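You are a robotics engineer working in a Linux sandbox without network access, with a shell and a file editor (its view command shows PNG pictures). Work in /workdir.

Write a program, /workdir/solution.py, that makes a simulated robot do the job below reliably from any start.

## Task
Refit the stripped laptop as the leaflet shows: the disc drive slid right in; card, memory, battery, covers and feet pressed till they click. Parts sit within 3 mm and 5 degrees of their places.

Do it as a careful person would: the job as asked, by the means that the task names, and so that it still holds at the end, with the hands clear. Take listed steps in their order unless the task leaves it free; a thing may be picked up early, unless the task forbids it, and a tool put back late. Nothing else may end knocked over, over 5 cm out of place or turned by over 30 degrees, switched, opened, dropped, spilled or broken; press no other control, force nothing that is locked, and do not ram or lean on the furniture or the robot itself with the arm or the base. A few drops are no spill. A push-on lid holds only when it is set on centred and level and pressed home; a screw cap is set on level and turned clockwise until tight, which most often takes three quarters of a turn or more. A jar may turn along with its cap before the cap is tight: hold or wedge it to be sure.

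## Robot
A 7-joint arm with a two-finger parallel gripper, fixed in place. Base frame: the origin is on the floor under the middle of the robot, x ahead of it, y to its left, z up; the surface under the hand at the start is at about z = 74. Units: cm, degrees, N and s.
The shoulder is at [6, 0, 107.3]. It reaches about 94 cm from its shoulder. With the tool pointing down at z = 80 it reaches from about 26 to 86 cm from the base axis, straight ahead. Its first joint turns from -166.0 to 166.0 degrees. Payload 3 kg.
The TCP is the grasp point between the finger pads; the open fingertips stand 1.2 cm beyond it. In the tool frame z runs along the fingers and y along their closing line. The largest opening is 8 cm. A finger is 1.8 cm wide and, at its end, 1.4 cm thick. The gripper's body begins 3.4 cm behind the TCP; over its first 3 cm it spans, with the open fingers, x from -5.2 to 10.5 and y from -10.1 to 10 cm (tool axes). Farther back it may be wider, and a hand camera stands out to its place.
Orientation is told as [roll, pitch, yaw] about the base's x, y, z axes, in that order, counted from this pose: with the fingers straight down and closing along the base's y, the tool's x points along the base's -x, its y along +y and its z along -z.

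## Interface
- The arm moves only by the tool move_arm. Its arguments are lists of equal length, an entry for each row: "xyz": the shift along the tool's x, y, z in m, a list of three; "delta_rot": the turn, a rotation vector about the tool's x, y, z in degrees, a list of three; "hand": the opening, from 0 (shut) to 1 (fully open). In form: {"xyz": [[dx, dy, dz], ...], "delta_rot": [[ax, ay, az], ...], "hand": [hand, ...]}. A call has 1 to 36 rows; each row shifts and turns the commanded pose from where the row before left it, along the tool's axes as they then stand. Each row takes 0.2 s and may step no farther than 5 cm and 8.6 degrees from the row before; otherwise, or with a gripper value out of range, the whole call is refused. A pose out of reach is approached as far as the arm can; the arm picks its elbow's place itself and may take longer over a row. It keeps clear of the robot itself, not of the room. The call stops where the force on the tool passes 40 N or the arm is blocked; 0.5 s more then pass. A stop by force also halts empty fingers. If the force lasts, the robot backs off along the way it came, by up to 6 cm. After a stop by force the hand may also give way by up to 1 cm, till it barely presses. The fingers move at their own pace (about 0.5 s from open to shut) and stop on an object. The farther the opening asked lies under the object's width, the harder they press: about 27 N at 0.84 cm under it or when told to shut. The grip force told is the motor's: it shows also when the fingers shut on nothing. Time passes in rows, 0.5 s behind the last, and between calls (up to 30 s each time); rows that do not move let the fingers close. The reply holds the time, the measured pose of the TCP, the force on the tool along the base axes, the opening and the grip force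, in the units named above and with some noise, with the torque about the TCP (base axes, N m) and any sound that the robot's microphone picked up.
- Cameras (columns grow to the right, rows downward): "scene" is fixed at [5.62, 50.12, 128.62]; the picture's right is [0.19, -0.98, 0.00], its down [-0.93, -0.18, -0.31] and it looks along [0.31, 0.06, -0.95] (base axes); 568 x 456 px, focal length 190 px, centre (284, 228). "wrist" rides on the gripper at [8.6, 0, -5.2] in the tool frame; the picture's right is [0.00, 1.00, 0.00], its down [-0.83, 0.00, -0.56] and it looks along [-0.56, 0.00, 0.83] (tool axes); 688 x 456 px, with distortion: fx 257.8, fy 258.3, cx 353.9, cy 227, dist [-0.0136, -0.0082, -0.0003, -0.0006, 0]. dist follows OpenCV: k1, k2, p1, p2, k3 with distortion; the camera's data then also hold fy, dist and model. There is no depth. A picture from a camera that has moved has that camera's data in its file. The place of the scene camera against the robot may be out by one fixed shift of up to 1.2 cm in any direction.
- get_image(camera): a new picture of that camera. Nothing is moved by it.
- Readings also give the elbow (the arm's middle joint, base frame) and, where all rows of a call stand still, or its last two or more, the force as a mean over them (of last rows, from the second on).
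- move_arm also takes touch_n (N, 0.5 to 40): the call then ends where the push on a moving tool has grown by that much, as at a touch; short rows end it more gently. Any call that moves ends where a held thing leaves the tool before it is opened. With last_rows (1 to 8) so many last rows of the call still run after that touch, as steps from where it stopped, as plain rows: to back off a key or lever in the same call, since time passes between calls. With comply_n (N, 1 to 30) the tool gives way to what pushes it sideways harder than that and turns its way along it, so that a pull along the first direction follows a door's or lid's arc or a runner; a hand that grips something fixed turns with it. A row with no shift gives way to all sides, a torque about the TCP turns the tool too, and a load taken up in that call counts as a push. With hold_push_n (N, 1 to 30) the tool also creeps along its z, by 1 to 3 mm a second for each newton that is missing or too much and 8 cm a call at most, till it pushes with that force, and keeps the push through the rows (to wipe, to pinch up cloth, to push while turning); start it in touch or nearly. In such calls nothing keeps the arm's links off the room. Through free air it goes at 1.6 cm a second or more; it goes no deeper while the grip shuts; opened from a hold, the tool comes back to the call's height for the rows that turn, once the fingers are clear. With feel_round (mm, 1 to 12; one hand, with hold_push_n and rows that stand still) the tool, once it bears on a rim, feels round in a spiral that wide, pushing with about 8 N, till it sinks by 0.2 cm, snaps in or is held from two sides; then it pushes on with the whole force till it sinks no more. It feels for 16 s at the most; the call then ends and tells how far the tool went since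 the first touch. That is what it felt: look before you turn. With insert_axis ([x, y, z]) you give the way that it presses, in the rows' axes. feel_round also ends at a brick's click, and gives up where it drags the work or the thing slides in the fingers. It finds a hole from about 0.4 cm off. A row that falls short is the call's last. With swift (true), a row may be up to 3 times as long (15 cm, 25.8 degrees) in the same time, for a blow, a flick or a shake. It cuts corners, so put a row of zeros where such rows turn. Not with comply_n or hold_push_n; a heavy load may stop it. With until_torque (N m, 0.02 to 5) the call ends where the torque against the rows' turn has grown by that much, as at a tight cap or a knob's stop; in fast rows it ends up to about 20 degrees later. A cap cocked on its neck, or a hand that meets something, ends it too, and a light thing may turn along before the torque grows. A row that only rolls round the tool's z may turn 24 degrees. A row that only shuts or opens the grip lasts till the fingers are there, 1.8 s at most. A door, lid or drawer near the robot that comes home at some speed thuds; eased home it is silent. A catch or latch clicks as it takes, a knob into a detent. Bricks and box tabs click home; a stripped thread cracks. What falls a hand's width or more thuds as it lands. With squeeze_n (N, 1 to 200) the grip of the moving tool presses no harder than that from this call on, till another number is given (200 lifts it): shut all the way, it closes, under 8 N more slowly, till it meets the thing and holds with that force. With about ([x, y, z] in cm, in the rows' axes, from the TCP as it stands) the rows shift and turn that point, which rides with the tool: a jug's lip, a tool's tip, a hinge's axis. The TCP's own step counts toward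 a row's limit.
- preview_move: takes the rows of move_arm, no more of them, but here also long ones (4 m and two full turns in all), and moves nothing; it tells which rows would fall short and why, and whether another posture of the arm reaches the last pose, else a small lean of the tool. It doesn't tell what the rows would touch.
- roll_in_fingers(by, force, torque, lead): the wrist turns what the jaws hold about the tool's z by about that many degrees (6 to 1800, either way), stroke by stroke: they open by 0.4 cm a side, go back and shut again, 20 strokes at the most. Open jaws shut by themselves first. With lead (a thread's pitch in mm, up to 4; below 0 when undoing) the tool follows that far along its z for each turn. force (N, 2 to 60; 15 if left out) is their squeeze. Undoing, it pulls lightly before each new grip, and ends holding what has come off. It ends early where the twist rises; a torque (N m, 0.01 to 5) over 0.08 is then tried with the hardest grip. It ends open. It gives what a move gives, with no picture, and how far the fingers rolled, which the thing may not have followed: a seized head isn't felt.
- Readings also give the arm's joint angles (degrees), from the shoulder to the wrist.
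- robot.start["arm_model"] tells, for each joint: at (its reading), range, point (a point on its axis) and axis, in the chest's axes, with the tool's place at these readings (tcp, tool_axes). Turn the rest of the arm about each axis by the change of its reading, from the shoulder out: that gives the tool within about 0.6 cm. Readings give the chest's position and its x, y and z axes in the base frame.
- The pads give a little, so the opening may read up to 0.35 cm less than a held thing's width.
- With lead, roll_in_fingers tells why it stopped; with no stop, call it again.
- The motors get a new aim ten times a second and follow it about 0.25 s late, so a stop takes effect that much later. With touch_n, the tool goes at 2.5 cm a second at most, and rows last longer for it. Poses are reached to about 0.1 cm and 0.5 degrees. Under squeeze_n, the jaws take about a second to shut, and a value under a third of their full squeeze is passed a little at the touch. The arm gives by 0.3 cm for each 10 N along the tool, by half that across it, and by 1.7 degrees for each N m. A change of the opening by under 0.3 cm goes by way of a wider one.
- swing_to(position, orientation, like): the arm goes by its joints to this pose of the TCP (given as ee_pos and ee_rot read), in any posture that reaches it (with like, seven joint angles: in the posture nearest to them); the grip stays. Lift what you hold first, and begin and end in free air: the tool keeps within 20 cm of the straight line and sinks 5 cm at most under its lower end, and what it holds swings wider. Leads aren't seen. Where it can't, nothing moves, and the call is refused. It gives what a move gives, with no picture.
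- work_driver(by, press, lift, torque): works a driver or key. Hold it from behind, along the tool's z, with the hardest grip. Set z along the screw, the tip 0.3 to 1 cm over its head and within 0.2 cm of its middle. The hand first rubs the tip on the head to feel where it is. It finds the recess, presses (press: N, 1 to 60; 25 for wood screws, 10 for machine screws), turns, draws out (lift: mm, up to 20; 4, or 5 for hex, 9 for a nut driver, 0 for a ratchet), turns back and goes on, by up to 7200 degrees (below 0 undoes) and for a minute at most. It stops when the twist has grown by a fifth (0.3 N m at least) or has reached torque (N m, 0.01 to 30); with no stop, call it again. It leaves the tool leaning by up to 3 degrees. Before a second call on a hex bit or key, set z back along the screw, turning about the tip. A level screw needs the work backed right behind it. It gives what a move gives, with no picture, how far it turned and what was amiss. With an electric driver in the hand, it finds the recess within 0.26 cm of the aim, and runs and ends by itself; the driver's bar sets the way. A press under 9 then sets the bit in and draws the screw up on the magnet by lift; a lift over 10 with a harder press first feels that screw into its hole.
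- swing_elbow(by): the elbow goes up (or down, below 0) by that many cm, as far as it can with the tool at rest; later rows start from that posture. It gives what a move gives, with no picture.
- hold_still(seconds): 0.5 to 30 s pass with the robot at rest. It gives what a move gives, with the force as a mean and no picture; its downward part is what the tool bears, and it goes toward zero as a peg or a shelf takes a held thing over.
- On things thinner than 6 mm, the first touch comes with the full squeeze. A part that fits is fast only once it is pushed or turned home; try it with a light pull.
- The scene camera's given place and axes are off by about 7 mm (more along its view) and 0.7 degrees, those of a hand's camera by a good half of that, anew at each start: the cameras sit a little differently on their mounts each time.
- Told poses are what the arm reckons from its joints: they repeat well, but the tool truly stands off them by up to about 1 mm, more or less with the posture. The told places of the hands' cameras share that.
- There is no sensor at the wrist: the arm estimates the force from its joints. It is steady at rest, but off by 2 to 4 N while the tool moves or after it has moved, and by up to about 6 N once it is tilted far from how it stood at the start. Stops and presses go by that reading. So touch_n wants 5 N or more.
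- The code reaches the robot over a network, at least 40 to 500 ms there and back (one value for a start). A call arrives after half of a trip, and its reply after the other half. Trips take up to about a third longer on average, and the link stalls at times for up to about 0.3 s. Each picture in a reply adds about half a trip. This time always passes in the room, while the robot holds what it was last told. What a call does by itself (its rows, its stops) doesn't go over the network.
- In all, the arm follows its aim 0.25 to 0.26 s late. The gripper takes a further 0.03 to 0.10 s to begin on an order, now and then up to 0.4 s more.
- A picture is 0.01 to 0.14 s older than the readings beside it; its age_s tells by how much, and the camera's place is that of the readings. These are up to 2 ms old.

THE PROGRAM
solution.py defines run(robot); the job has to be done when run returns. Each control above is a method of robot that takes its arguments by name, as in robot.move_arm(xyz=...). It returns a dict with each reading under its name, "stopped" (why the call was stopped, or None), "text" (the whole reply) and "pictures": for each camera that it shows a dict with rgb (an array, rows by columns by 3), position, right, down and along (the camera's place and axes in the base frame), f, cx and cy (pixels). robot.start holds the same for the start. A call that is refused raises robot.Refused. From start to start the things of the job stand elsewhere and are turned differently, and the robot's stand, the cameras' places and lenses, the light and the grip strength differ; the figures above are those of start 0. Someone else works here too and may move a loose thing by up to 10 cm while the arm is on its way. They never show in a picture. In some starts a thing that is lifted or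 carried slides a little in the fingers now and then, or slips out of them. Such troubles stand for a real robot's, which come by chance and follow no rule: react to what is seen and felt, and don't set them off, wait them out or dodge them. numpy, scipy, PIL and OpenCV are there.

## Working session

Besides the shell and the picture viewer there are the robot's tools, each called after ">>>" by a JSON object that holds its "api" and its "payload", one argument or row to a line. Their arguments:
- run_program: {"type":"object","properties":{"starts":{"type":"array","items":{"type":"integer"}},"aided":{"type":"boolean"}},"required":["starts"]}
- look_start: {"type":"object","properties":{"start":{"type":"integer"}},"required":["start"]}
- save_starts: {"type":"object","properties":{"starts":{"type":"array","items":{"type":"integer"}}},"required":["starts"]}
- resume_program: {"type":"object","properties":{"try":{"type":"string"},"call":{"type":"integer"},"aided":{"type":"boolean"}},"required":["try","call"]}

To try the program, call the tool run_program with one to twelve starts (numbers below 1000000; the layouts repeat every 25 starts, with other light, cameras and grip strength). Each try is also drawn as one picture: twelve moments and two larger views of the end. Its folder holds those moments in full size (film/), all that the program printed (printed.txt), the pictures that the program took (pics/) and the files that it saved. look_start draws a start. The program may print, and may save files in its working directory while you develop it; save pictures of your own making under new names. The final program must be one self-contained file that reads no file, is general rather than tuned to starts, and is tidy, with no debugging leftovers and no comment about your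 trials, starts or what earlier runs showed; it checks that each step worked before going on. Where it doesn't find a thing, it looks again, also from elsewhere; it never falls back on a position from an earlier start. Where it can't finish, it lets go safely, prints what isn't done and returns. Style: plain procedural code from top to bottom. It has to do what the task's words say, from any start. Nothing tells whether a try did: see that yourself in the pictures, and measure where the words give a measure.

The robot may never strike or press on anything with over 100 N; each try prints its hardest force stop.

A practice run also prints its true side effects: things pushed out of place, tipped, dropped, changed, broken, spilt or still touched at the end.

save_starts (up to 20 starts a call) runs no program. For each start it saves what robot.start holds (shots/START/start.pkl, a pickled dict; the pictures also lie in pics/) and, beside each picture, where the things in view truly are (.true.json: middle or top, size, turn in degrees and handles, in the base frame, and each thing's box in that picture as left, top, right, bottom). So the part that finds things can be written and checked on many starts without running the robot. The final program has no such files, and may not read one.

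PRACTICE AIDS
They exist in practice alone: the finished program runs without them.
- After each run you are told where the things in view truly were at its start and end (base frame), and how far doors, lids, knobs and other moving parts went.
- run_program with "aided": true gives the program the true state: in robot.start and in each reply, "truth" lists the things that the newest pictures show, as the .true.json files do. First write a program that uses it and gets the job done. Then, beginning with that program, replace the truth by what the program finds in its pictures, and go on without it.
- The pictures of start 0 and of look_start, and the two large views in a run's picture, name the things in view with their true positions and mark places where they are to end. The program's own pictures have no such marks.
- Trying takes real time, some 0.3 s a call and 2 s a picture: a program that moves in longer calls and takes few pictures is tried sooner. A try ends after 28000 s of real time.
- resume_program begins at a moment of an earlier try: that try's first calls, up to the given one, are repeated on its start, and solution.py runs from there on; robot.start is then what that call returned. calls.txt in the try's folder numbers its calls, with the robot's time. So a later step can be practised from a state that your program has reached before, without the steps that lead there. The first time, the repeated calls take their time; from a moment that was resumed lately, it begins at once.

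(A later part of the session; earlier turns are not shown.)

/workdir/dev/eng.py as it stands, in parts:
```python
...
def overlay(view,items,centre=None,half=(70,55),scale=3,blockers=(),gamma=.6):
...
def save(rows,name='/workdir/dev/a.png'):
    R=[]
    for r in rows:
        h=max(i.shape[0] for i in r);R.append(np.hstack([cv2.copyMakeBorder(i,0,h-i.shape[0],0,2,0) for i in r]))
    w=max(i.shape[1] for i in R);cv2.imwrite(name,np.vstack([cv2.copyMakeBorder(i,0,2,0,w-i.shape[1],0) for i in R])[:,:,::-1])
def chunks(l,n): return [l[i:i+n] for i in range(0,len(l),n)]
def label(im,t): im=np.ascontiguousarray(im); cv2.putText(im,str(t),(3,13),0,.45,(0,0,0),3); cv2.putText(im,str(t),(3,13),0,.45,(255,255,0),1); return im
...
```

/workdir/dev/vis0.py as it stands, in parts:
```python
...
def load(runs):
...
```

```bash
cd /workdir && cat src/20_vision.py src/30_motion.py
```

```text
# ---------------------------------------------------------------- fitting shapes to the edges in pictures

def camera_of(picture):
    left, _, right = np.linalg.svd(np.array([picture["right"], picture["down"], picture["along"]]).T)
    T = pose(picture["position"])
    T[:3, :3] = left @ right
    return T


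def make_view(picture):
    lens = (picture["f"], picture.get("fy", picture["f"]), picture["cx"], picture["cy"])
    return {"image": cv2.GaussianBlur(np.asarray(picture["rgb"], np.float32), (0, 0), 0.6), "lens": lens,
            "dist": np.asarray(picture.get("dist", np.zeros(5)), float), "camera": camera_of(picture), "blockers": []}


def project(view, points):
    local = (points - view["camera"][:3, 3]) @ view["camera"][:3, :3]
    depth = np.maximum(local[..., 2], 0.01)
    x, y = local[..., 0] / depth, local[..., 1] / depth
    (fx, fy, cx, cy), (k1, k2, p1, p2, k3) = view["lens"], view["dist"]
    r = np.minimum(x * x + y * y, 4.0)
    xc, yc = np.clip(x, -2, 2), np.clip(y, -2, 2)
    scale = 1 + r * (k1 + r * (k2 + r * k3))
    return np.stack([fx * (x * scale + 2 * p1 * xc * yc + p2 * (r + 2 * xc * xc)) + cx,
                     fy * (y * scale + 2 * p2 * xc * yc + p1 * (r + 2 * yc * yc)) + cy], -1)


def sample(image, pixels):
    pixels = np.clip(pixels, -5, 2000).astype(np.float32)
    return cv2.remap(image, pixels[..., 0], pixels[..., 1], cv2.INTER_LINEAR, borderMode=cv2.BORDER_REPLICATE)


def in_sight(view, points, blockers):
    """Which points lie in the picture with no box of the blockers, pairs of shape and pose, before them."""
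    pixels = project(view, points)
    seen = np.all((pixels > 4) & (pixels < np.array(view["image"].shape[1::-1]) - 5), axis=-1)
    for blocker, T in list(blockers) + view["blockers"]:
        eye = apply(inverse(T), view["camera"][:3, 3])
        rays = apply(inverse(T), points[seen]) - eye + 1e-9
        clear = np.ones(len(rays), bool)
        for low, high in blocker["solids"]:
            a, b = (low + 0.012 - eye) / rays, (high - 0.012 - eye) / rays
            enter, leave = np.minimum(a, b).max(1), np.maximum(a, b).min(1)
            clear &= (enter >= leave) | (enter > 1) | (leave < 0)
        seen[seen] = clear
    return seen


def match_edges(view, thing, T, blockers, reach):
    """For each edge point in sight: how far off the picture's edge is (px), how clear it is, and px per cm of shift."""
    points = apply(T, thing["points"])
    seen = in_sight(view, points, [(thing, T)] + list(blockers))
    points = points[seen]
    if not len(points):
        return points, points, np.zeros(0), np.zeros(0), seen
    pixels = project(view, points)
    slopes = np.stack([project(view, points + 0.01 * axis) - pixels for axis in np.eye(3)], -1) * 100
    along = np.einsum("nij,nj->ni", slopes, thing["tangents"][seen] @ T[:3, :3].T)
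    along /= np.linalg.norm(along, axis=1, keepdims=True) + 1e-9
    across = along[:, ::-1] * [1, -1]
    steps = np.arange(-np.ceil(reach) - 1.5, np.ceil(reach) + 1.6, 0.5)
    probes = pixels[:, None] + steps[:, None] * across[:, None]
    profile = sum(sample(view["image"], probes + k * along[:, None]) for k in (-3, -1.5, 0, 1.5, 3)) / 5
    strength = np.linalg.norm(profile[:, 3:] - profile[:, :-3], axis=2)
    before, peak, after = strength[:, :-2], strength[:, 1:-1], strength[:, 2:]
    offsets = steps[2:-3] + 0.25 + 0.25 * np.clip((after - before) / np.maximum(2 * peak - before - after, 1e-6), -1, 1)
    contrast = peak / (4 + 0.06 * profile.mean((1, 2)))[:, None] * ((peak >= before) & (peak > after))
    best = np.arange(len(points)), np.argmax(np.sqrt(contrast) * np.exp(-(offsets / reach) ** 2), axis=1)
    clarity = contrast[best] ** 3 / (1 + contrast[best] ** 3)
    return points, np.einsum("ni,nij->nj", across, slopes), offsets[best], clarity, seen


def trust(offsets, clarity, reach):
    return clarity / (1 + (offsets / (0.35 * reach)) ** 2) ** 2


def fit(thing, T, views, slack, blockers=(), reaches=(5, 4, 3, 2, 2, 1.5, 1.5), axes=np.eye(3)):
    """The pose near T that lays the thing's edges on those in the views, and the share of its edges found there.

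    slack tells how far T may be off: three shifts and three turns along the given axes.
    """
    basis = np.kron(np.eye(2), axes)
    prior = basis @ np.diag(1 / np.square(slack)) @ basis.T
    guess, support = T, 0.0
    for reach in reaches:
        matches = [match_edges(view, thing, T, blockers, reach)[:4] for view in views]
        points, slopes, offsets, clarity = (np.concatenate(column) for column in zip(*matches))
        if len(points) < 8:
            return guess, 0.0
        rows = np.c_[slopes, np.radians(np.cross(points - T[:3, 3], slopes))]
        weighted = rows.T * trust(offsets, clarity, reach)
        T = moved(T, np.linalg.solve(weighted @ rows + prior, weighted @ offsets + prior @ gap(T, guess)))
        support = float(np.mean(clarity * np.exp(-offsets ** 2 / 1.5)))
    return T, support


# ---------------------------------------------------------------- the arm

FLIP = np.diag([-1.0, 1.0, -1.0, 1.0])


def hand_at(position, yaw, pitch=0.0):
    """A tool pose with the fingers down and the camera looking toward yaw; pitch turns its look farther down."""
    return pose(position, yaw) @ turn([0, pitch, 0]) @ FLIP


def tool_of(reading):
    T = pose(reading["ee_pos"])
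    T[:3, :3] = Rotation.from_euler("xyz", reading["ee_rot"], degrees=True).as_matrix()
    return T @ FLIP


def forward(job, joints):
    """The tool's pose at these joint angles, its Jacobian, and a point on each joint's axis."""
    model = job["robot"].start["arm_model"]
    T, axes, points = pose(job["chest"]), [], []
    for axis, point, angle in zip(np.array(model["axis"]), model["point"], joints - np.array(model["at"])):
        axes.append(T[:3, :3] @ axis)
        points.append(apply(T, point))
        T = T @ turn(axis * angle, point)
    tool = pose(model["tcp"])
    tool[:3, :3] = np.array(model["tool_axes"]).T
    tool = T @ tool
    return tool, np.c_[np.radians(np.cross(axes, tool[:3, 3] - points)), np.array(axes) / 3].T, np.array(points)


def bearing(job, position):
    return np.degrees(np.arctan2(position[1] - job["shoulder"][1], position[0] - job["shoulder"][0]))


def posture(job, target):
    """Joint angles that reach the pose with the elbow up, well away from limits and singular postures, or None."""
    low, high = np.array(job["robot"].start["arm_model"]["range"]).T
    toward, middle = bearing(job, target[:3, 3]), (low[6] + high[6]) / 2
    roll = middle + wrap(toward - yaw_of(target @ FLIP) - middle)
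    best, best_ease = None, -np.inf
    for swivel in (0, -25, 25, -55, 55):
        joints = np.array([toward - 0.9 * swivel, 20, swivel, 135, -0.6 * swivel, 30, roll])
        for _ in range(30):
            tool, jacobian, _ = forward(job, joints)
            error = gap(tool, target) / [1, 1, 1, 3, 3, 3]
            if length(error) < 0.02:
                room = np.minimum(joints - low, high - joints).min()
                ease = min(np.degrees(np.linalg.svd(jacobian)[1][-1]), 4) + min(room, 12) / 4 - abs(swivel) / 60
                if ease > best_ease:
                    best, best_ease = joints, ease
                break
            jacobian[:, 2] = 0
            step = jacobian.T @ np.linalg.solve(jacobian @ jacobian.T + 1e-4 * np.eye(6), error)
            joints = np.clip(joints + step * min(1, 25 / np.abs(step).max()), low + 0.5, high - 0.5)
        if best_ease > 6.5:
            break
    return best


def note(job, reading, aim):
    """Keeps a reply and the commanded pose; tells whether the move ran to its end."""
    whole = not reading["stopped"] and not any(key.startswith("out of reach") for key in reading)
    job["reading"], job["tool"] = reading, tool_of(reading)
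    job["aim"] = aim if whole else job["tool"]
    job["clicks"] += "click" in reading["text"]
    return whole


def move(job, *targets, step=3.0, rest=0, opening=None, **options):
    """Takes the tool along straight lines through the targets, by step cm a row, and rests for some rows."""
    if opening is not None:
        job["opening"] = float(np.clip(opening, 0, 8))
    rows, T = [], job["aim"]
    for target in targets:
        way = gap(T, target)
        count = int(max(1, np.ceil(length(way[:3]) / step), np.ceil(length(way[3:]) / min(8, 8 * step))))
        for _ in range(count):
            rows.append((T[:3, :3].T @ way[:3] / count / 100, T[:3, :3].T @ way[3:] / count, moved(T, way / count)))
            T = rows[-1][2]
    rows += [(np.zeros(3), np.zeros(3), T)] * rest
    for first in range(0, len(rows), 36):
        shifts, turns, aims = zip(*rows[first:first + 36])
        reading = job["robot"].move_arm(xyz=np.array(shifts).tolist(), delta_rot=np.array(turns).tolist(),
                                        hand=[job["opening"] / 8] * len(aims), **options)
        if not note(job, reading, aims[-1]):
            return False
    return True


def swing(job, target, joints):
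    angles = Rotation.from_matrix((target @ FLIP)[:3, :3]).as_euler("xyz", degrees=True)
    try:
        reading = job["robot"].swing_to(position=target[:3, 3].tolist(), orientation=angles.tolist(), like=joints.tolist())
    except job["robot"].Refused:
        return False
    return note(job, reading, target)


def width(job):
    return job["reading"]["gripper_width"]


def force(job):
    return np.array(job["reading"].get("mean force", job["reading"]["contact_force"]))


def look(job):
    """A new view from the hand's camera, placed by the calibrated mount."""
    view = make_view(job["robot"].get_image(camera="wrist")["pictures"]["wrist"])
    view["tool"] = view["camera"] @ inverse(job["told mount"])
    view["camera"] = view["tool"] @ job["mount"]
    view["blockers"] = [(shape(finger_pieces(width(job)), 0.1), view["tool"])]
    return view


def calibrate(job, views, laptop):
    """Fits the camera's mount and the laptop's pose together, to the edges of the laptop and of the open fingers."""
    prior = np.diag(1 / np.square([2, 2, 1, 0.05, 0.05, 5, 0.5, 0.5, 0.5, 0.6, 0.6, 0.6]))
    for reach in (5, 4, 4, 3, 3, 2, 2, 1.5, 1.5):
        normal = prior.copy()
        pull = prior @ np.r_[gap(laptop, pose(laptop[:3, 3], yaw_of(laptop))), gap(job["mount"], job["told mount"])]
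        for view in views:
            fingers = dict(view["blockers"][0][0], solids=[])
            for thing, T, seen_by, share in ((SHAPES["laptop"], laptop, view, 1), (fingers, view["tool"], dict(view, blockers=[]), 0)):
                points, slopes, offsets, clarity, _ = match_edges(seen_by, thing, T, [], reach)
                axes, eye = view["tool"][:3, :3], view["camera"][:3, 3]
                rows = np.c_[share * slopes, share * np.radians(np.cross(points - T[:3, 3], slopes)),
                             -slopes @ axes, -np.radians(np.cross(points - eye, slopes)) @ axes]
                weighted = rows.T * trust(offsets, clarity, reach) * (0.1 if share else 1)
                normal, pull = normal + weighted @ rows, pull + weighted @ offsets
        step = np.linalg.solve(normal, pull)
        laptop, job["mount"] = moved(laptop, step[:6]), moved(job["mount"], step[6:])
        for view in views:
            view["camera"] = view["tool"] @ job["mount"]
    return laptop


def mount_from_fingers(job, views):
    """A first estimate of the camera's mount: the shift that lays the open fingers' dark pads on those in the views."""
    view = dict(views[0], camera=job["told mount"])
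    grey = np.log(np.mean([v["image"].mean(2) for v in views], axis=0) + 10)
    pads = views[0]["blockers"][0][0]
    outward = np.array([(0, 0, 1), (0, -1, 0), (-1.5, 0, 0), (0, 0, 1), (0, 1, 0), (-1.5, 0, 0)])[pads["lines"]]
    best = np.zeros(3)
    for spread, apart in ((1.0, 0.14), (0.25, 0.06)):
        shifts = best + np.mgrid[-1:1:21j, -1:1:21j, -1:1:21j].reshape(3, -1).T * spread
        outer, inner = (sample(grey, project(view, pads["points"] + s * outward - shifts[:, None])) for s in (apart, -apart))
        best = shifts[np.argmax((outer - inner).mean(1))]
    job["mount"] = pose(best) @ job["told mount"]
    for view in views:
        view["camera"] = view["tool"] @ job["mount"]


def begin(robot):
    start = robot.start
    tool, chest = tool_of(start), np.array(start["chest position"])
    told = inverse(tool) @ camera_of(start["pictures"]["wrist"])
    return {"robot": robot, "reading": start, "tool": tool, "aim": tool, "opening": 8.0, "clicks": 0, "chest": chest,
            "shoulder": chest + start["arm_model"]["point"][0], "told mount": told, "mount": told}
```

```bash
cd /workdir && cat dev/mk.sh dev/xlib.py dev/e5.py dev/e6.py dev/eng.py
```

```text
#!/bin/bash
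cd /workdir; cat src/*.py "$@" > solution.py; python3 -m py_compile solution.py; date
import pickle,time
np.set_printoptions(suppress=True,linewidth=200,precision=2)
BASE=['stopped','text','time','ee_pos','ee_rot','contact_force','torque','gripper_width','gripper_force','joint angles','elbow',"joints allow a turn about the tool's z of",'chest position','chest axes','truth','pictures','mean force','stops so far','arm_model']
TN={'laptop processor':'processor','heat pipe':'heat pipe','laptop fan':'fan','small solid-state disk':'disk','slim disc drive':'drive','wireless card':'card','laptop memory stick':'memory','long battery pack':'battery','vented bay cover':'vented cover','plain bay cover':'plain cover','push-in foot':'foot','stripped laptop':'laptop'}
def truth_poses(T):
    o={}
    for t in T:
        if t['name'] in TN:
            P=pose([*t['centre'][:2],t['centre'][2]-t['size'][2]/2 if t['tilt'] else t['foot_top_z'][0]],t['yaw'])
            if t['name']=='heat pipe':P=P@pose([-5.24,-.63,0])
            o.setdefault(TN[t['name']],[]).append(P)
    return o
def say(job,tag):
    r=job['reading'];L=job['laptop']
    print(tag,apply(inverse(L),r['ee_pos']),'e',gap(job['aim'],job['tool']),'F',(force(job)@L[:3,:3]).round(1),'w',r['gripper_width'],r['gripper_force'],[(k[:30],str(v)[:90]) for k,v in r.items() if k not in BASE])
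def keep(view,name): pickle.dump(dict(view,image=view['image'].round().astype(np.uint8)),open(f'w_{name}.pkl','wb'));return view
def travel0(job,T):
    z=job['laptop'][2,3]+8
    if job['aim'][2,3]<z-1: move(job,raised(job['aim'],z-job['aim'][2,3]))
    U=raised(T,max(0,z-T[2,3]));A=job['aim'];n=int(length(gap(A,U)[:3])//35)+1
    for i in range(1,n+1):
        W=moved(A,gap(A,U)*i/n);q=posture(job,W)
        if q is None or not swing(job,W,q): print('no swing',i,n)
    if T[2,3]<z: move(job,T)
def setup(robot):
    job=begin(robot);P=truth_poses(robot.start['truth']);L=P['heat pipe'][0]@pose([31.3+5.24,-15.25+.63,-1.3]);job['laptop']=L;vs=[]
    for p,y,pi in (([5,-2,9],90,0),([7,-3,9],0,0),([1,-3,9],175,0),([0,2,15],90,20)):
        travel0(job,L@hand_at(p,y,pi));move(job,rest=1);vs.append(look(job))
    mount_from_fingers(job,vs);print('mount0',gap(job['told mount'],job['mount']))
    job['laptop']=calibrate(job,vs,L);print('mount',gap(job['told mount'],job['mount']),'laptop',gap(L,job['laptop']))
    return job,P
TIP=1.23
STEPS=[('processor',0,(0,0,.02),0,3.5,(0.8,1.2,1.96),0,0),('fan',0,(0,-.7,.55),90,4.8,(11.4,.4,1.7),0,0),('heat pipe',0,(.5,0,.6),0,3.55,(.8,1.2,1.7),0,0),
('card',0,(0,0,.02),90,2.7,(6.3,-.3,2.2),0,.3),('memory',0,(0,0,.02),90,3,(.6,-7,2.3),0,.3),('memory',1,(0,0,.02),90,3,(5.2,-7,2.3),0,.3),('disk',0,(0,0,.5),0,5.4,(11.6,-7,2.06),0,0),
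('vented cover',0,(0,0,.3),0,1.25,(6.6,1.2,2.97),0,1.1),('plain cover',0,(0,0,.3),0,1.25,(6.6,-7,2.97),0,1.1),('battery',0,(0,0,1),0,4.7,(0,9.02,1.38),0,1.9),('foot',0,(0,0,.7),90,2.4,(13.5,8.8,2.72),0,1.6),('foot',1,(0,0,.7),180,1.4,(-13.5,8.8,2.72),0,1.6)]
def settle(job,target,tol=.025):
    for _ in range(4):
        e=gap(job['tool'],target)
        if length(e[:3])<tol*1.5 and length(e[3:])<.2:break
        move(job,moved(job['aim'],e*.8))
def run(robot):
    job,P=setup(robot);L=job['laptop'];done=[]
    for k,(n,i,g,gy,w,seat,drop,top) in enumerate(STEPS):
        print('==',n);th=SHAPES[n];T=P[n][i];rel=hand_at(np.add(g,[0,0,TIP]),gy)
        travel0(job,raised(T@rel,4));move(job,opening=min(8,w+1.5),rest=2)
        v=keep(look(job),f'{k}a');T,s=fit(th,T,[v],[.3,.3,.05,.2,.2,3] if n!='battery' else [.3,.3,.1,2,2,3])
        move(job,raised(T@rel,1.5));move(job,T@rel,step=.5,touch_n=6);settle(job,T@rel);move(job,opening=0,rest=2);say(job,'grip')
        held=inverse(job['tool'])@T;move(job,raised(job['aim'],4),step=1.5)
        D=L@pose(seat);travel0(job,raised(D@inverse(held),3));Lv=L
        for h in(3,1.0):
            v=keep(look(job),f'{k}b{h}');T,s=fit(th,v['tool']@held,[v],[.2,.05,.1,1,2,1],axes=v['tool'][:3,:3]);e=gap(held,inverse(v['tool'])@T);held=inverse(v['tool'])@T
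            Lv,s2=fit(SHAPES['laptop'],Lv,[v],[.2,.2,.05,.05,.05,.5],[(th,T)]+done);print(' held',e,'%.2f'%s,'lap',gap(L,Lv),'%.2f'%s2)
            D=Lv@pose(seat);G=raised(D@inverse(held),1.0);move(job,moved(job['aim'],gap(job['tool'],G)),step=1);settle(job,G)
        move(job,raised(job['aim'],-1.2),step=.15,rest=2);say(job,'down');print(' left',gap(D,job['tool']@held))
        move(job,raised(job['aim'],max(0,job['tool'][2,3]-job['aim'][2,3]-.05)))
        move(job,opening=w+.35,rest=3);say(job,'open');move(job,raised(job['aim'],3.5),step=1)
        v=keep(look(job),f'{k}c');T,s=fit(th,D,[v],[.2,.2,.2,3,3,2],done+[(SHAPES['laptop'],Lv)]);print(' sits',gap(D,T),'%.2f'%s)
        if top:
            G=D@hand_at([0,0,top+TIP],gy);move(job,raised(G,1),opening=0,rest=2)
            for d in(.15,.3,.5,.75,1.):
                c=job['clicks'];move(job,raised(G,-d),step=.2,rest=2)
                if job['clicks']>c:break
            say(job,'press');move(job,raised(G,4))
        done.append((th,D))
    travel0(job,L@hand_at([0,2,20],90,20));keep(look(job),'end')
TIP=1.23
def run(robot):
    job,P=setup(robot);L=job['laptop'];th=SHAPES['drive'];T=P['drive'][0];cnt=[0]
    def see(T):
        v=keep(look(job),f'd{cnt[0]}');cnt[0]+=1
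        T2,s=max((fit(th,T@pose([dx,0,0],a),[v],[.5,.5,.05,.3,.3,5],[(SHAPES['laptop'],L)],reaches=(12,10,8,5,3,2,1.5)) for a in(0,-8,8,-20,20) for dx in(0,-.6)),key=lambda r:r[1])
        R=inverse(L)@T2;print(' drive',R[:3,3],'%.2f'%yaw_of(R),'s %.2f'%s,'vs expected',gap(T,T2));return T2
    def drag(T,goal,rel,press):
        G=T@rel;travel0(job,raised(G,4));move(job,raised(G,.4),opening=8);move(job,raised(G,-press),step=.2,rest=2);say(job,'press')
        way=gap(T,goal);move(job,*[raised(moved(T,way*i/8)@rel,-press) for i in range(1,9)],step=.6);say(job,'dragged')
        move(job,raised(job['aim'],press+.3),step=.2);move(job,raised(job['aim'],6));return see(goal)
    rel=hand_at([0,0,1.27+TIP],90)
    travel0(job,raised(T@rel,6));T=see(T)
    T=drag(T,L@pose([-28.1,-8.5,1.5],75),rel,.45)
    T=drag(T,L@pose([-28.1,-8.5,1.5],0),rel,.45)
    rel=hand_at([-2,-1,1.27+TIP],90)
    T=drag(T,L@pose([-25,-3.6,1.5],0),rel,.35)
    travel0(job,L@hand_at([-27,-9,8],90));keep(look(job),'r0');travel0(job,L@hand_at([-30,-9,8],30));keep(look(job),'r1');travel0(job,L@hand_at([-24,-9,8],150));keep(look(job),'r2')
    rel=hand_at([-4,-.5,1.27+TIP],180)
    T=drag(T,L@pose([-23.7,-3.6,1.5],0),rel,.35)
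    T=drag(T,L@pose([-21,-3.6,1.5],0),rel,.35)
    G=T@hand_at([-6.7-.9-.6,0,.25+TIP],180);travel0(job,raised(G,4));move(job,G,opening=1.5,touch_n=6,step=.5)
    for x in(-24,-20,-18.6,-18.3,-18.1,-17.9):
        move(job,L@hand_at([x,-3.6,1.75+TIP],180),step=.5,rest=2,touch_n=9);say(job,'push')
    move(job,L@hand_at([-19,-3.6,1.75+TIP],180),L@hand_at([-19,-3.6,10],180));see(L@pose([-10.6,-3.6,1.5]))
    pickle.dump(L,open('L.pkl','wb'))
import glob,pickle,os,sys,time
for f in sorted(glob.glob('/workdir/src/*.py')): exec(compile(open(f).read(),f,'exec'),globals())
np.set_printoptions(suppress=True,linewidth=200,precision=2)
def views21():
    out={}
    for n,v in pickle.load(open('/workdir/dev/views21.pkl','rb')).items():
        K=v['K'];w=make_view(dict(rgb=v['rgb'],f=K[0,0],fy=K[1,1],cx=K[0,2],cy=K[1,2],dist=v['dist'],position=v['C'],right=v['R'][:,0],down=v['R'][:,1],along=v['R'][:,2]))
        c0=pose(v['C0']);c0[:3,:3]=v['R0'];w['tool']=c0@inverse(M0);w['blockers']=[(shape(finger_pieces(8)),w['tool'])];out[n]=w
    return out
M0=pose([8.6,0,-5.2]);a=np.radians(34.25);M0[:3,:3]=np.array([[0,1,0],[-np.cos(a),0,-np.sin(a)],[-np.sin(a),0,np.cos(a)]]).T
def overlay(view,items,centre=None,half=(70,55),scale=3,blockers=(),gamma=.6):
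    H,W=view['image'].shape[:2]
    c=np.array([W//2,H//2]) if centre is None else project(view,np.array(centre,float)).round().astype(int)
    if centre is None: half=(W//2-1,H//2-1)
    c=np.clip(c,0,[W-1,H-1])
    im=cv2.getRectSubPix((255*(view['image']/255)**gamma).astype(np.uint8),(2*half[0]+1,2*half[1]+1),(int(c[0]),int(c[1])))
    im=cv2.resize(im,None,fx=scale,fy=scale,interpolation=cv2.INTER_CUBIC if scale>1 else cv2.INTER_AREA)
    for k,(th,T) in enumerate(items):
        P=apply(T,th['points']);P=P[in_sight(view,P,list(items)+list(blockers))]
        for u in (project(view,P)-c+half+.5)*scale:
            x,y=int(round(u[0])),int(round(u[1]))
            if x>0 and y>0: im[y-1:y+1,x-1:x+1]=[(255,0,0),(255,0,255),(0,255,255)][min(k,2)]
    return im[::-1,::-1].copy()
def save(rows,name='/workdir/dev/a.png'):
    R=[]
    for r in rows:
        h=max(i.shape[0] for i in r);R.append(np.hstack([cv2.copyMakeBorder(i,0,h-i.shape[0],0,2,0) for i in r]))
    w=max(i.shape[1] for i in R);cv2.imwrite(name,np.vstack([cv2.copyMakeBorder(i,0,2,0,w-i.shape[1],0) for i in R])[:,:,::-1])
def chunks(l,n): return [l[i:i+n] for i in range(0,len(l),n)]
def label(im,t): im=np.ascontiguousarray(im); cv2.putText(im,str(t),(3,13),0,.45,(0,0,0),3); cv2.putText(im,str(t),(3,13),0,.45,(255,255,0),1); return im
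if os.path.exists('/workdir/dev/a.png'): os.remove('/workdir/dev/a.png')
def line_report(name,thing,pieces,obs,thr=0.025):
    E=[p for p in pieces if p[0]=='edge'];rows={}
    for v,T,bl in obs:
        P,g,o,c,seen=match_edges(v,thing,T,bl,3)
        for l,gi,oi,ci in zip(thing['lines'][seen],g@T[:3,:3],o,c): rows.setdefault(l,[]).append((*gi,oi,ci))
    for l,r in sorted(rows.items()):
        r=np.array(r);d=np.zeros(3)
        if r[:,4].sum()<12 and r[:,4].mean()>.3:continue
        for s in(4,3,2,1.5,1.5):
            w=trust(r[:,3]-r[:,:3]@d,r[:,4],s);d=np.linalg.solve((r[:,:3].T*w)@r[:,:3]+np.eye(3)*(100+w.sum()*3),(r[:,:3].T*w)@r[:,3])
        sup=np.mean(r[:,4]*np.exp(-(r[:,3]-r[:,:3]@d)**2/1.5))
        if length(d)>thr and len(r)>10: print('  ',name,np.array(E[l][1]),np.array(E[l][2]),'d',d,'n',len(r),'sup %.2f'%sup)
```

View /workdir/runs/010_start2/film.png

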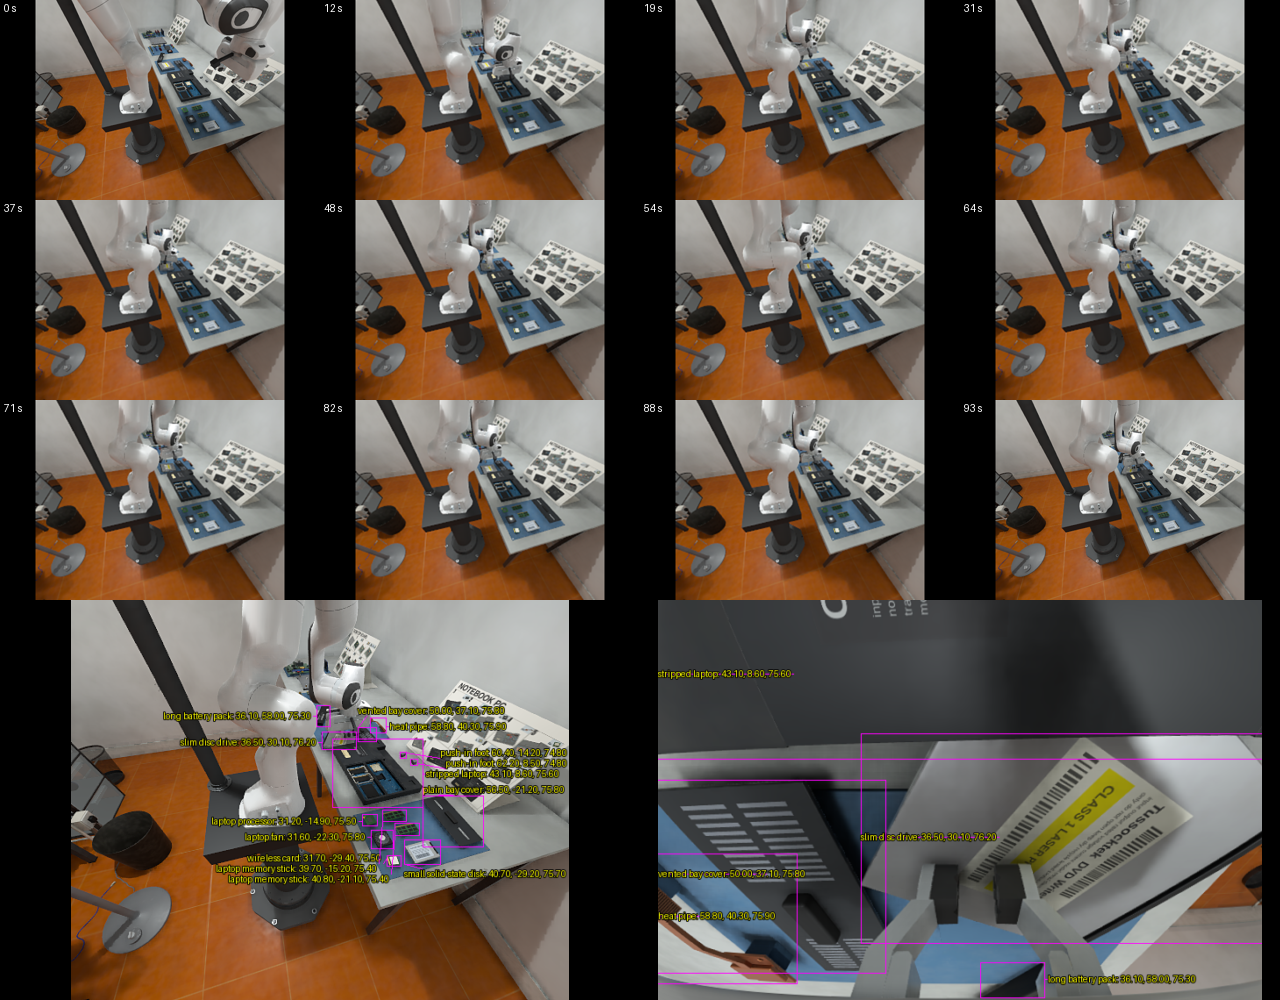

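```bash
cd /workdir && ls runs/010_start2 runs/010_start2/* | head -80; cat runs/010_start2/printed.txt; cat runs/010_start2/calls.txt | cut -c1-200 | head -80
```

```text
runs/010_start2/L.pkl
runs/010_start2/calls.txt
runs/010_start2/film.png
runs/010_start2/printed.txt
runs/010_start2/solution.py
runs/010_start2/w_d0.pkl
runs/010_start2/w_d1.pkl
runs/010_start2/w_d2.pkl
runs/010_start2/w_d3.pkl
runs/010_start2/w_d4.pkl
runs/010_start2/w_d5.pkl
runs/010_start2/w_d6.pkl
runs/010_start2/w_r0.pkl
runs/010_start2/w_r1.pkl
runs/010_start2/w_r2.pkl

runs/010_start2:
L.pkl
calls.txt
film
film.png
pics
printed.txt
solution.py
w_d0.pkl
w_d1.pkl
w_d2.pkl
w_d3.pkl
w_d4.pkl
w_d5.pkl
w_d6.pkl
w_r0.pkl
w_r1.pkl
w_r2.pkl

runs/010_start2/film:
00_0s.png
01_12s.png
02_19s.png
03_31s.png
04_37s.png
05_48s.png
06_54s.png
07_64s.png
08_71s.png
09_82s.png
10_88s.png
11_93s.png

runs/010_start2/pics:
000_scene.json
000_scene.png
000_wrist.json
000_wrist.png
003_wrist.json
003_wrist.png
007_wrist.json
007_wrist.png
011_wrist.json
011_wrist.png
014_wrist.json
014_wrist.png
017_wrist.json
017_wrist.png
025_wrist.json
025_wrist.png
034_wrist.json
034_wrist.png
043_wrist.json
043_wrist.png
046_wrist.json
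046_wrist.png
050_wrist.json
050_wrist.png
054_wrist.json
054_wrist.png
063_wrist.json
063_wrist.png
073_wrist.json
073_wrist.png
mount0 [-0.32 -0.3   0.    0.    0.    0.  ]
mount [-0.3  -0.25  0.09  0.2  -0.41  0.2 ] laptop [ 0.1   0.04  0.    0.   -0.03  0.  ]
 drive [-30.2   -8.23   1.54] 94.22 s 0.79 vs expected [ 0.12  0.04  0.04  0.26 -0.18  0.22]
press [-30.18  -8.25   4.03] e [-0.01 -0.01  0.44 -0.06  0.19  0.28] F [ 2.8 -0.7 10.1] w 8.01 0.1 []
dragged [-28.3   -8.35   4.04] e [ 0.15  0.2   0.49  0.19 -0.02  0.1 ] F [-2.   1.7 10. ] w 7.98 0.1 []
 drive [-28.57  -8.41   1.56] 79.75 s 0.85 vs expected [ 0.09  0.47  0.06  0.27 -0.2   4.75]
press [-28.59  -8.42   4.03] e [ 0.    0.04  0.42  0.02  0.16 -0.15] F [ 3.7 -2.  11.2] w 8.01 0.1 []
dragged [-28.45  -8.46   4.02] e [0. 0. 0. 0. 0. 0.] F [ 0.3 -0.5  1.2] w 8.01 0.0 [('stopped in row 7', 'the force on the tool passed its limit at 40 N (the readings are from after the stop); the')]
 drive [-28.72  -8.37   1.51] -9.93 s 0.22 vs expected [ 0.13  0.62  0.01  0.03  0.02 -9.93]
press [-30.88  -8.96   4.05] e [ 0.06  0.03  0.4   0.07 -0.    0.13] F [ 2.5 -2.2  9.2] w 7.98 0.0 []
dragged [-29.33  -7.24   4.03] e [0. 0. 0. 0. 0. 0.] F [1.  1.  1.3] w 8.01 0.1 [('stopped in row 9', 'the force on the tool passed its limit at 40 N (the readings are from after the stop); the')]
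 drive [-25.49  -3.61   1.46] -0.26 s 0.22 vs expected [-0.01  0.49 -0.04  0.08 -0.02 -0.26]
press [-29.48  -4.06   3.97] e [ 0.04 -0.    0.36 -0.08  0.75  0.06] F [ 2.  -0.4  9.9] w 8.01 0.1 []
dragged [-27.93  -3.99   3.99] e [ 0.11  0.23  0.34  0.3   0.63 -0.2 ] F [-2.4  1.6  9.6] w 8.01 0.0 []
 drive [-24.13  -3.6    1.49] -1.41 s 0.14 vs expected [ 0.    0.43 -0.01 -0.01  0.   -1.41]
press [-28.12  -3.96   3.96] e [ 0.04 -0.02  0.32  0.13  0.82  0.2 ] F [ 1.6 -1.1  9. ] w 8.01 0.1 []
dragged [-25.23  -4.09   3.98] e [ 0.01  0.23  0.33  0.4   0.53 -0.  ] F [-3.   0.1  8.5] w 8.01 0.0 []
 drive [-21.54  -3.67   1.35] 2.57 s 0.21 vs expected [-0.07  0.54 -0.15 -0.21  0.06  2.57]
push [-28.53  -3.87   4.04] e [0. 0. 0. 0. 0. 0.] F [0.3 0.9 3. ] w 1.51 0.1 [('stopped in row 5', 'the force on the tool changed by as much as was asked; the commanded pose now lies on the ')]
push [-28.33  -3.88   4.05] e [0. 0. 0. 0. 0. 0.] F [ 2.5 -0.9  4.7] w 1.51 0.1 [('stopped in row 3', 'the force on the tool changed by as much as was asked; the commanded pose now lies on the ')]
push [-28.21  -3.83   4.04] e [0. 0. 0. 0. 0. 0.] F [0.1 1.7 5.4] w 1.51 0.0 [('stopped in row 3', 'the force on the tool changed by as much as was asked; the commanded pose now lies on the ')]
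push [-27.87  -3.89   4.03] e [0. 0. 0. 0. 0. 0.] F [-1.1  1.2  5.1] w 1.51 0.0 [('stopped in row 3', 'the force on the tool changed by as much as was asked; the commanded pose now lies on the ')]
push [-27.4   -3.9    4.03] e [0. 0. 0. 0. 0. 0.] F [0.8 0.9 1.5] w 1.51 0.1 [('stopped in row 3', 'the force on the tool changed by as much as was asked; the commanded pose now lies on the ')]
push [-26.32  -3.86   4.04] e [0. 0. 0. 0. 0. 0.] F [-0.9  1.2  0.6] w 1.51 0.0 [('stopped in row 5', 'the force on the tool changed by as much as was asked; the commanded pose now lies on the ')]
 drive [-11.1   -3.58   1.5 ] -20.65 s 0.21 vs expected [  0.02   0.5    0.     0.02   0.   -20.65]
1 1.8 s swing_to
2 2.7 s move_arm
3 2.8 s get_image
4 5.8 s swing_to
5 6.6 s move_arm
6 6.7 s get_image
7 11.5 s swing_to
8 12.4 s move_arm
9 12.5 s get_image
10 15.3 s swing_to
11 16.1 s move_arm
12 16.3 s get_image
13 19.1 s swing_to
14 19.2 s get_image
15 20.6 s swing_to
16 21.7 s move_arm
17 23.7 s move_arm
18 26.0 s move_arm
19 27.4 s move_arm
20 28.4 s move_arm
21 28.6 s get_image
22 30.2 s swing_to
23 31.2 s move_arm
24 33.3 s move_arm
25 35.1 s move_arm
26 36.6 s move_arm
27 37.6 s move_arm
28 37.8 s get_image
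29 41.0 s swing_to
30 42.0 s move_arm
31 43.9 s move_arm
32 46.2 s move_arm
33 47.7 s move_arm
34 48.8 s move_arm
35 48.9 s get_image
36 50.5 s swing_to
37 51.3 s move_arm
38 51.5 s get_image
39 53.5 s swing_to
40 54.4 s move_arm
41 54.5 s get_image
42 58.0 s swing_to
43 58.9 s move_arm
44 59.0 s get_image
45 60.6 s swing_to
46 61.5 s move_arm
47 62.5 s move_arm
48 64.3 s move_arm
49 66.6 s move_arm
50 68.0 s move_arm
51 69.1 s move_arm
52 69.2 s get_image
53 70.6 s swing_to
54 71.5 s move_arm
55 72.5 s move_arm
56 74.4 s move_arm
57 76.6 s move_arm
58 78.1 s move_arm
59 79.1 s move_arm
60 79.2 s get_image
61 80.8 s swing_to
62 81.6 s move_arm
63 83.8 s move_arm
64 85.4 s move_arm
65 86.6 s move_arm
66 87.9 s move_arm
67 89.1 s move_arm
68 90.4 s move_arm
69 92.0 s move_arm
70 93.2 s move_arm
71 93.4 s get_image
```

View /workdir/start0/pics/000_scene.png

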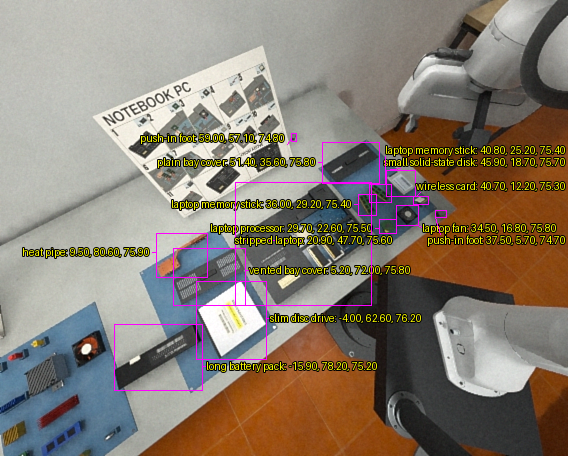

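```bash
cd /workdir && cat > /tmp/a.py <<'E'
exec(open('/workdir/dev/eng.py').read())
ims=[]
for n in ['d0','d1','d2','d3','r0','r1','r2','d5']:
    v=pickle.load(open(f'runs/010_start2/w_{n}.pkl','rb'))
    ims.append(label(overlay(v,[],scale=1,gamma=.8),n))
save(chunks(ims,2))
E
python3 /tmp/a.py
```

```text
(no output)
```

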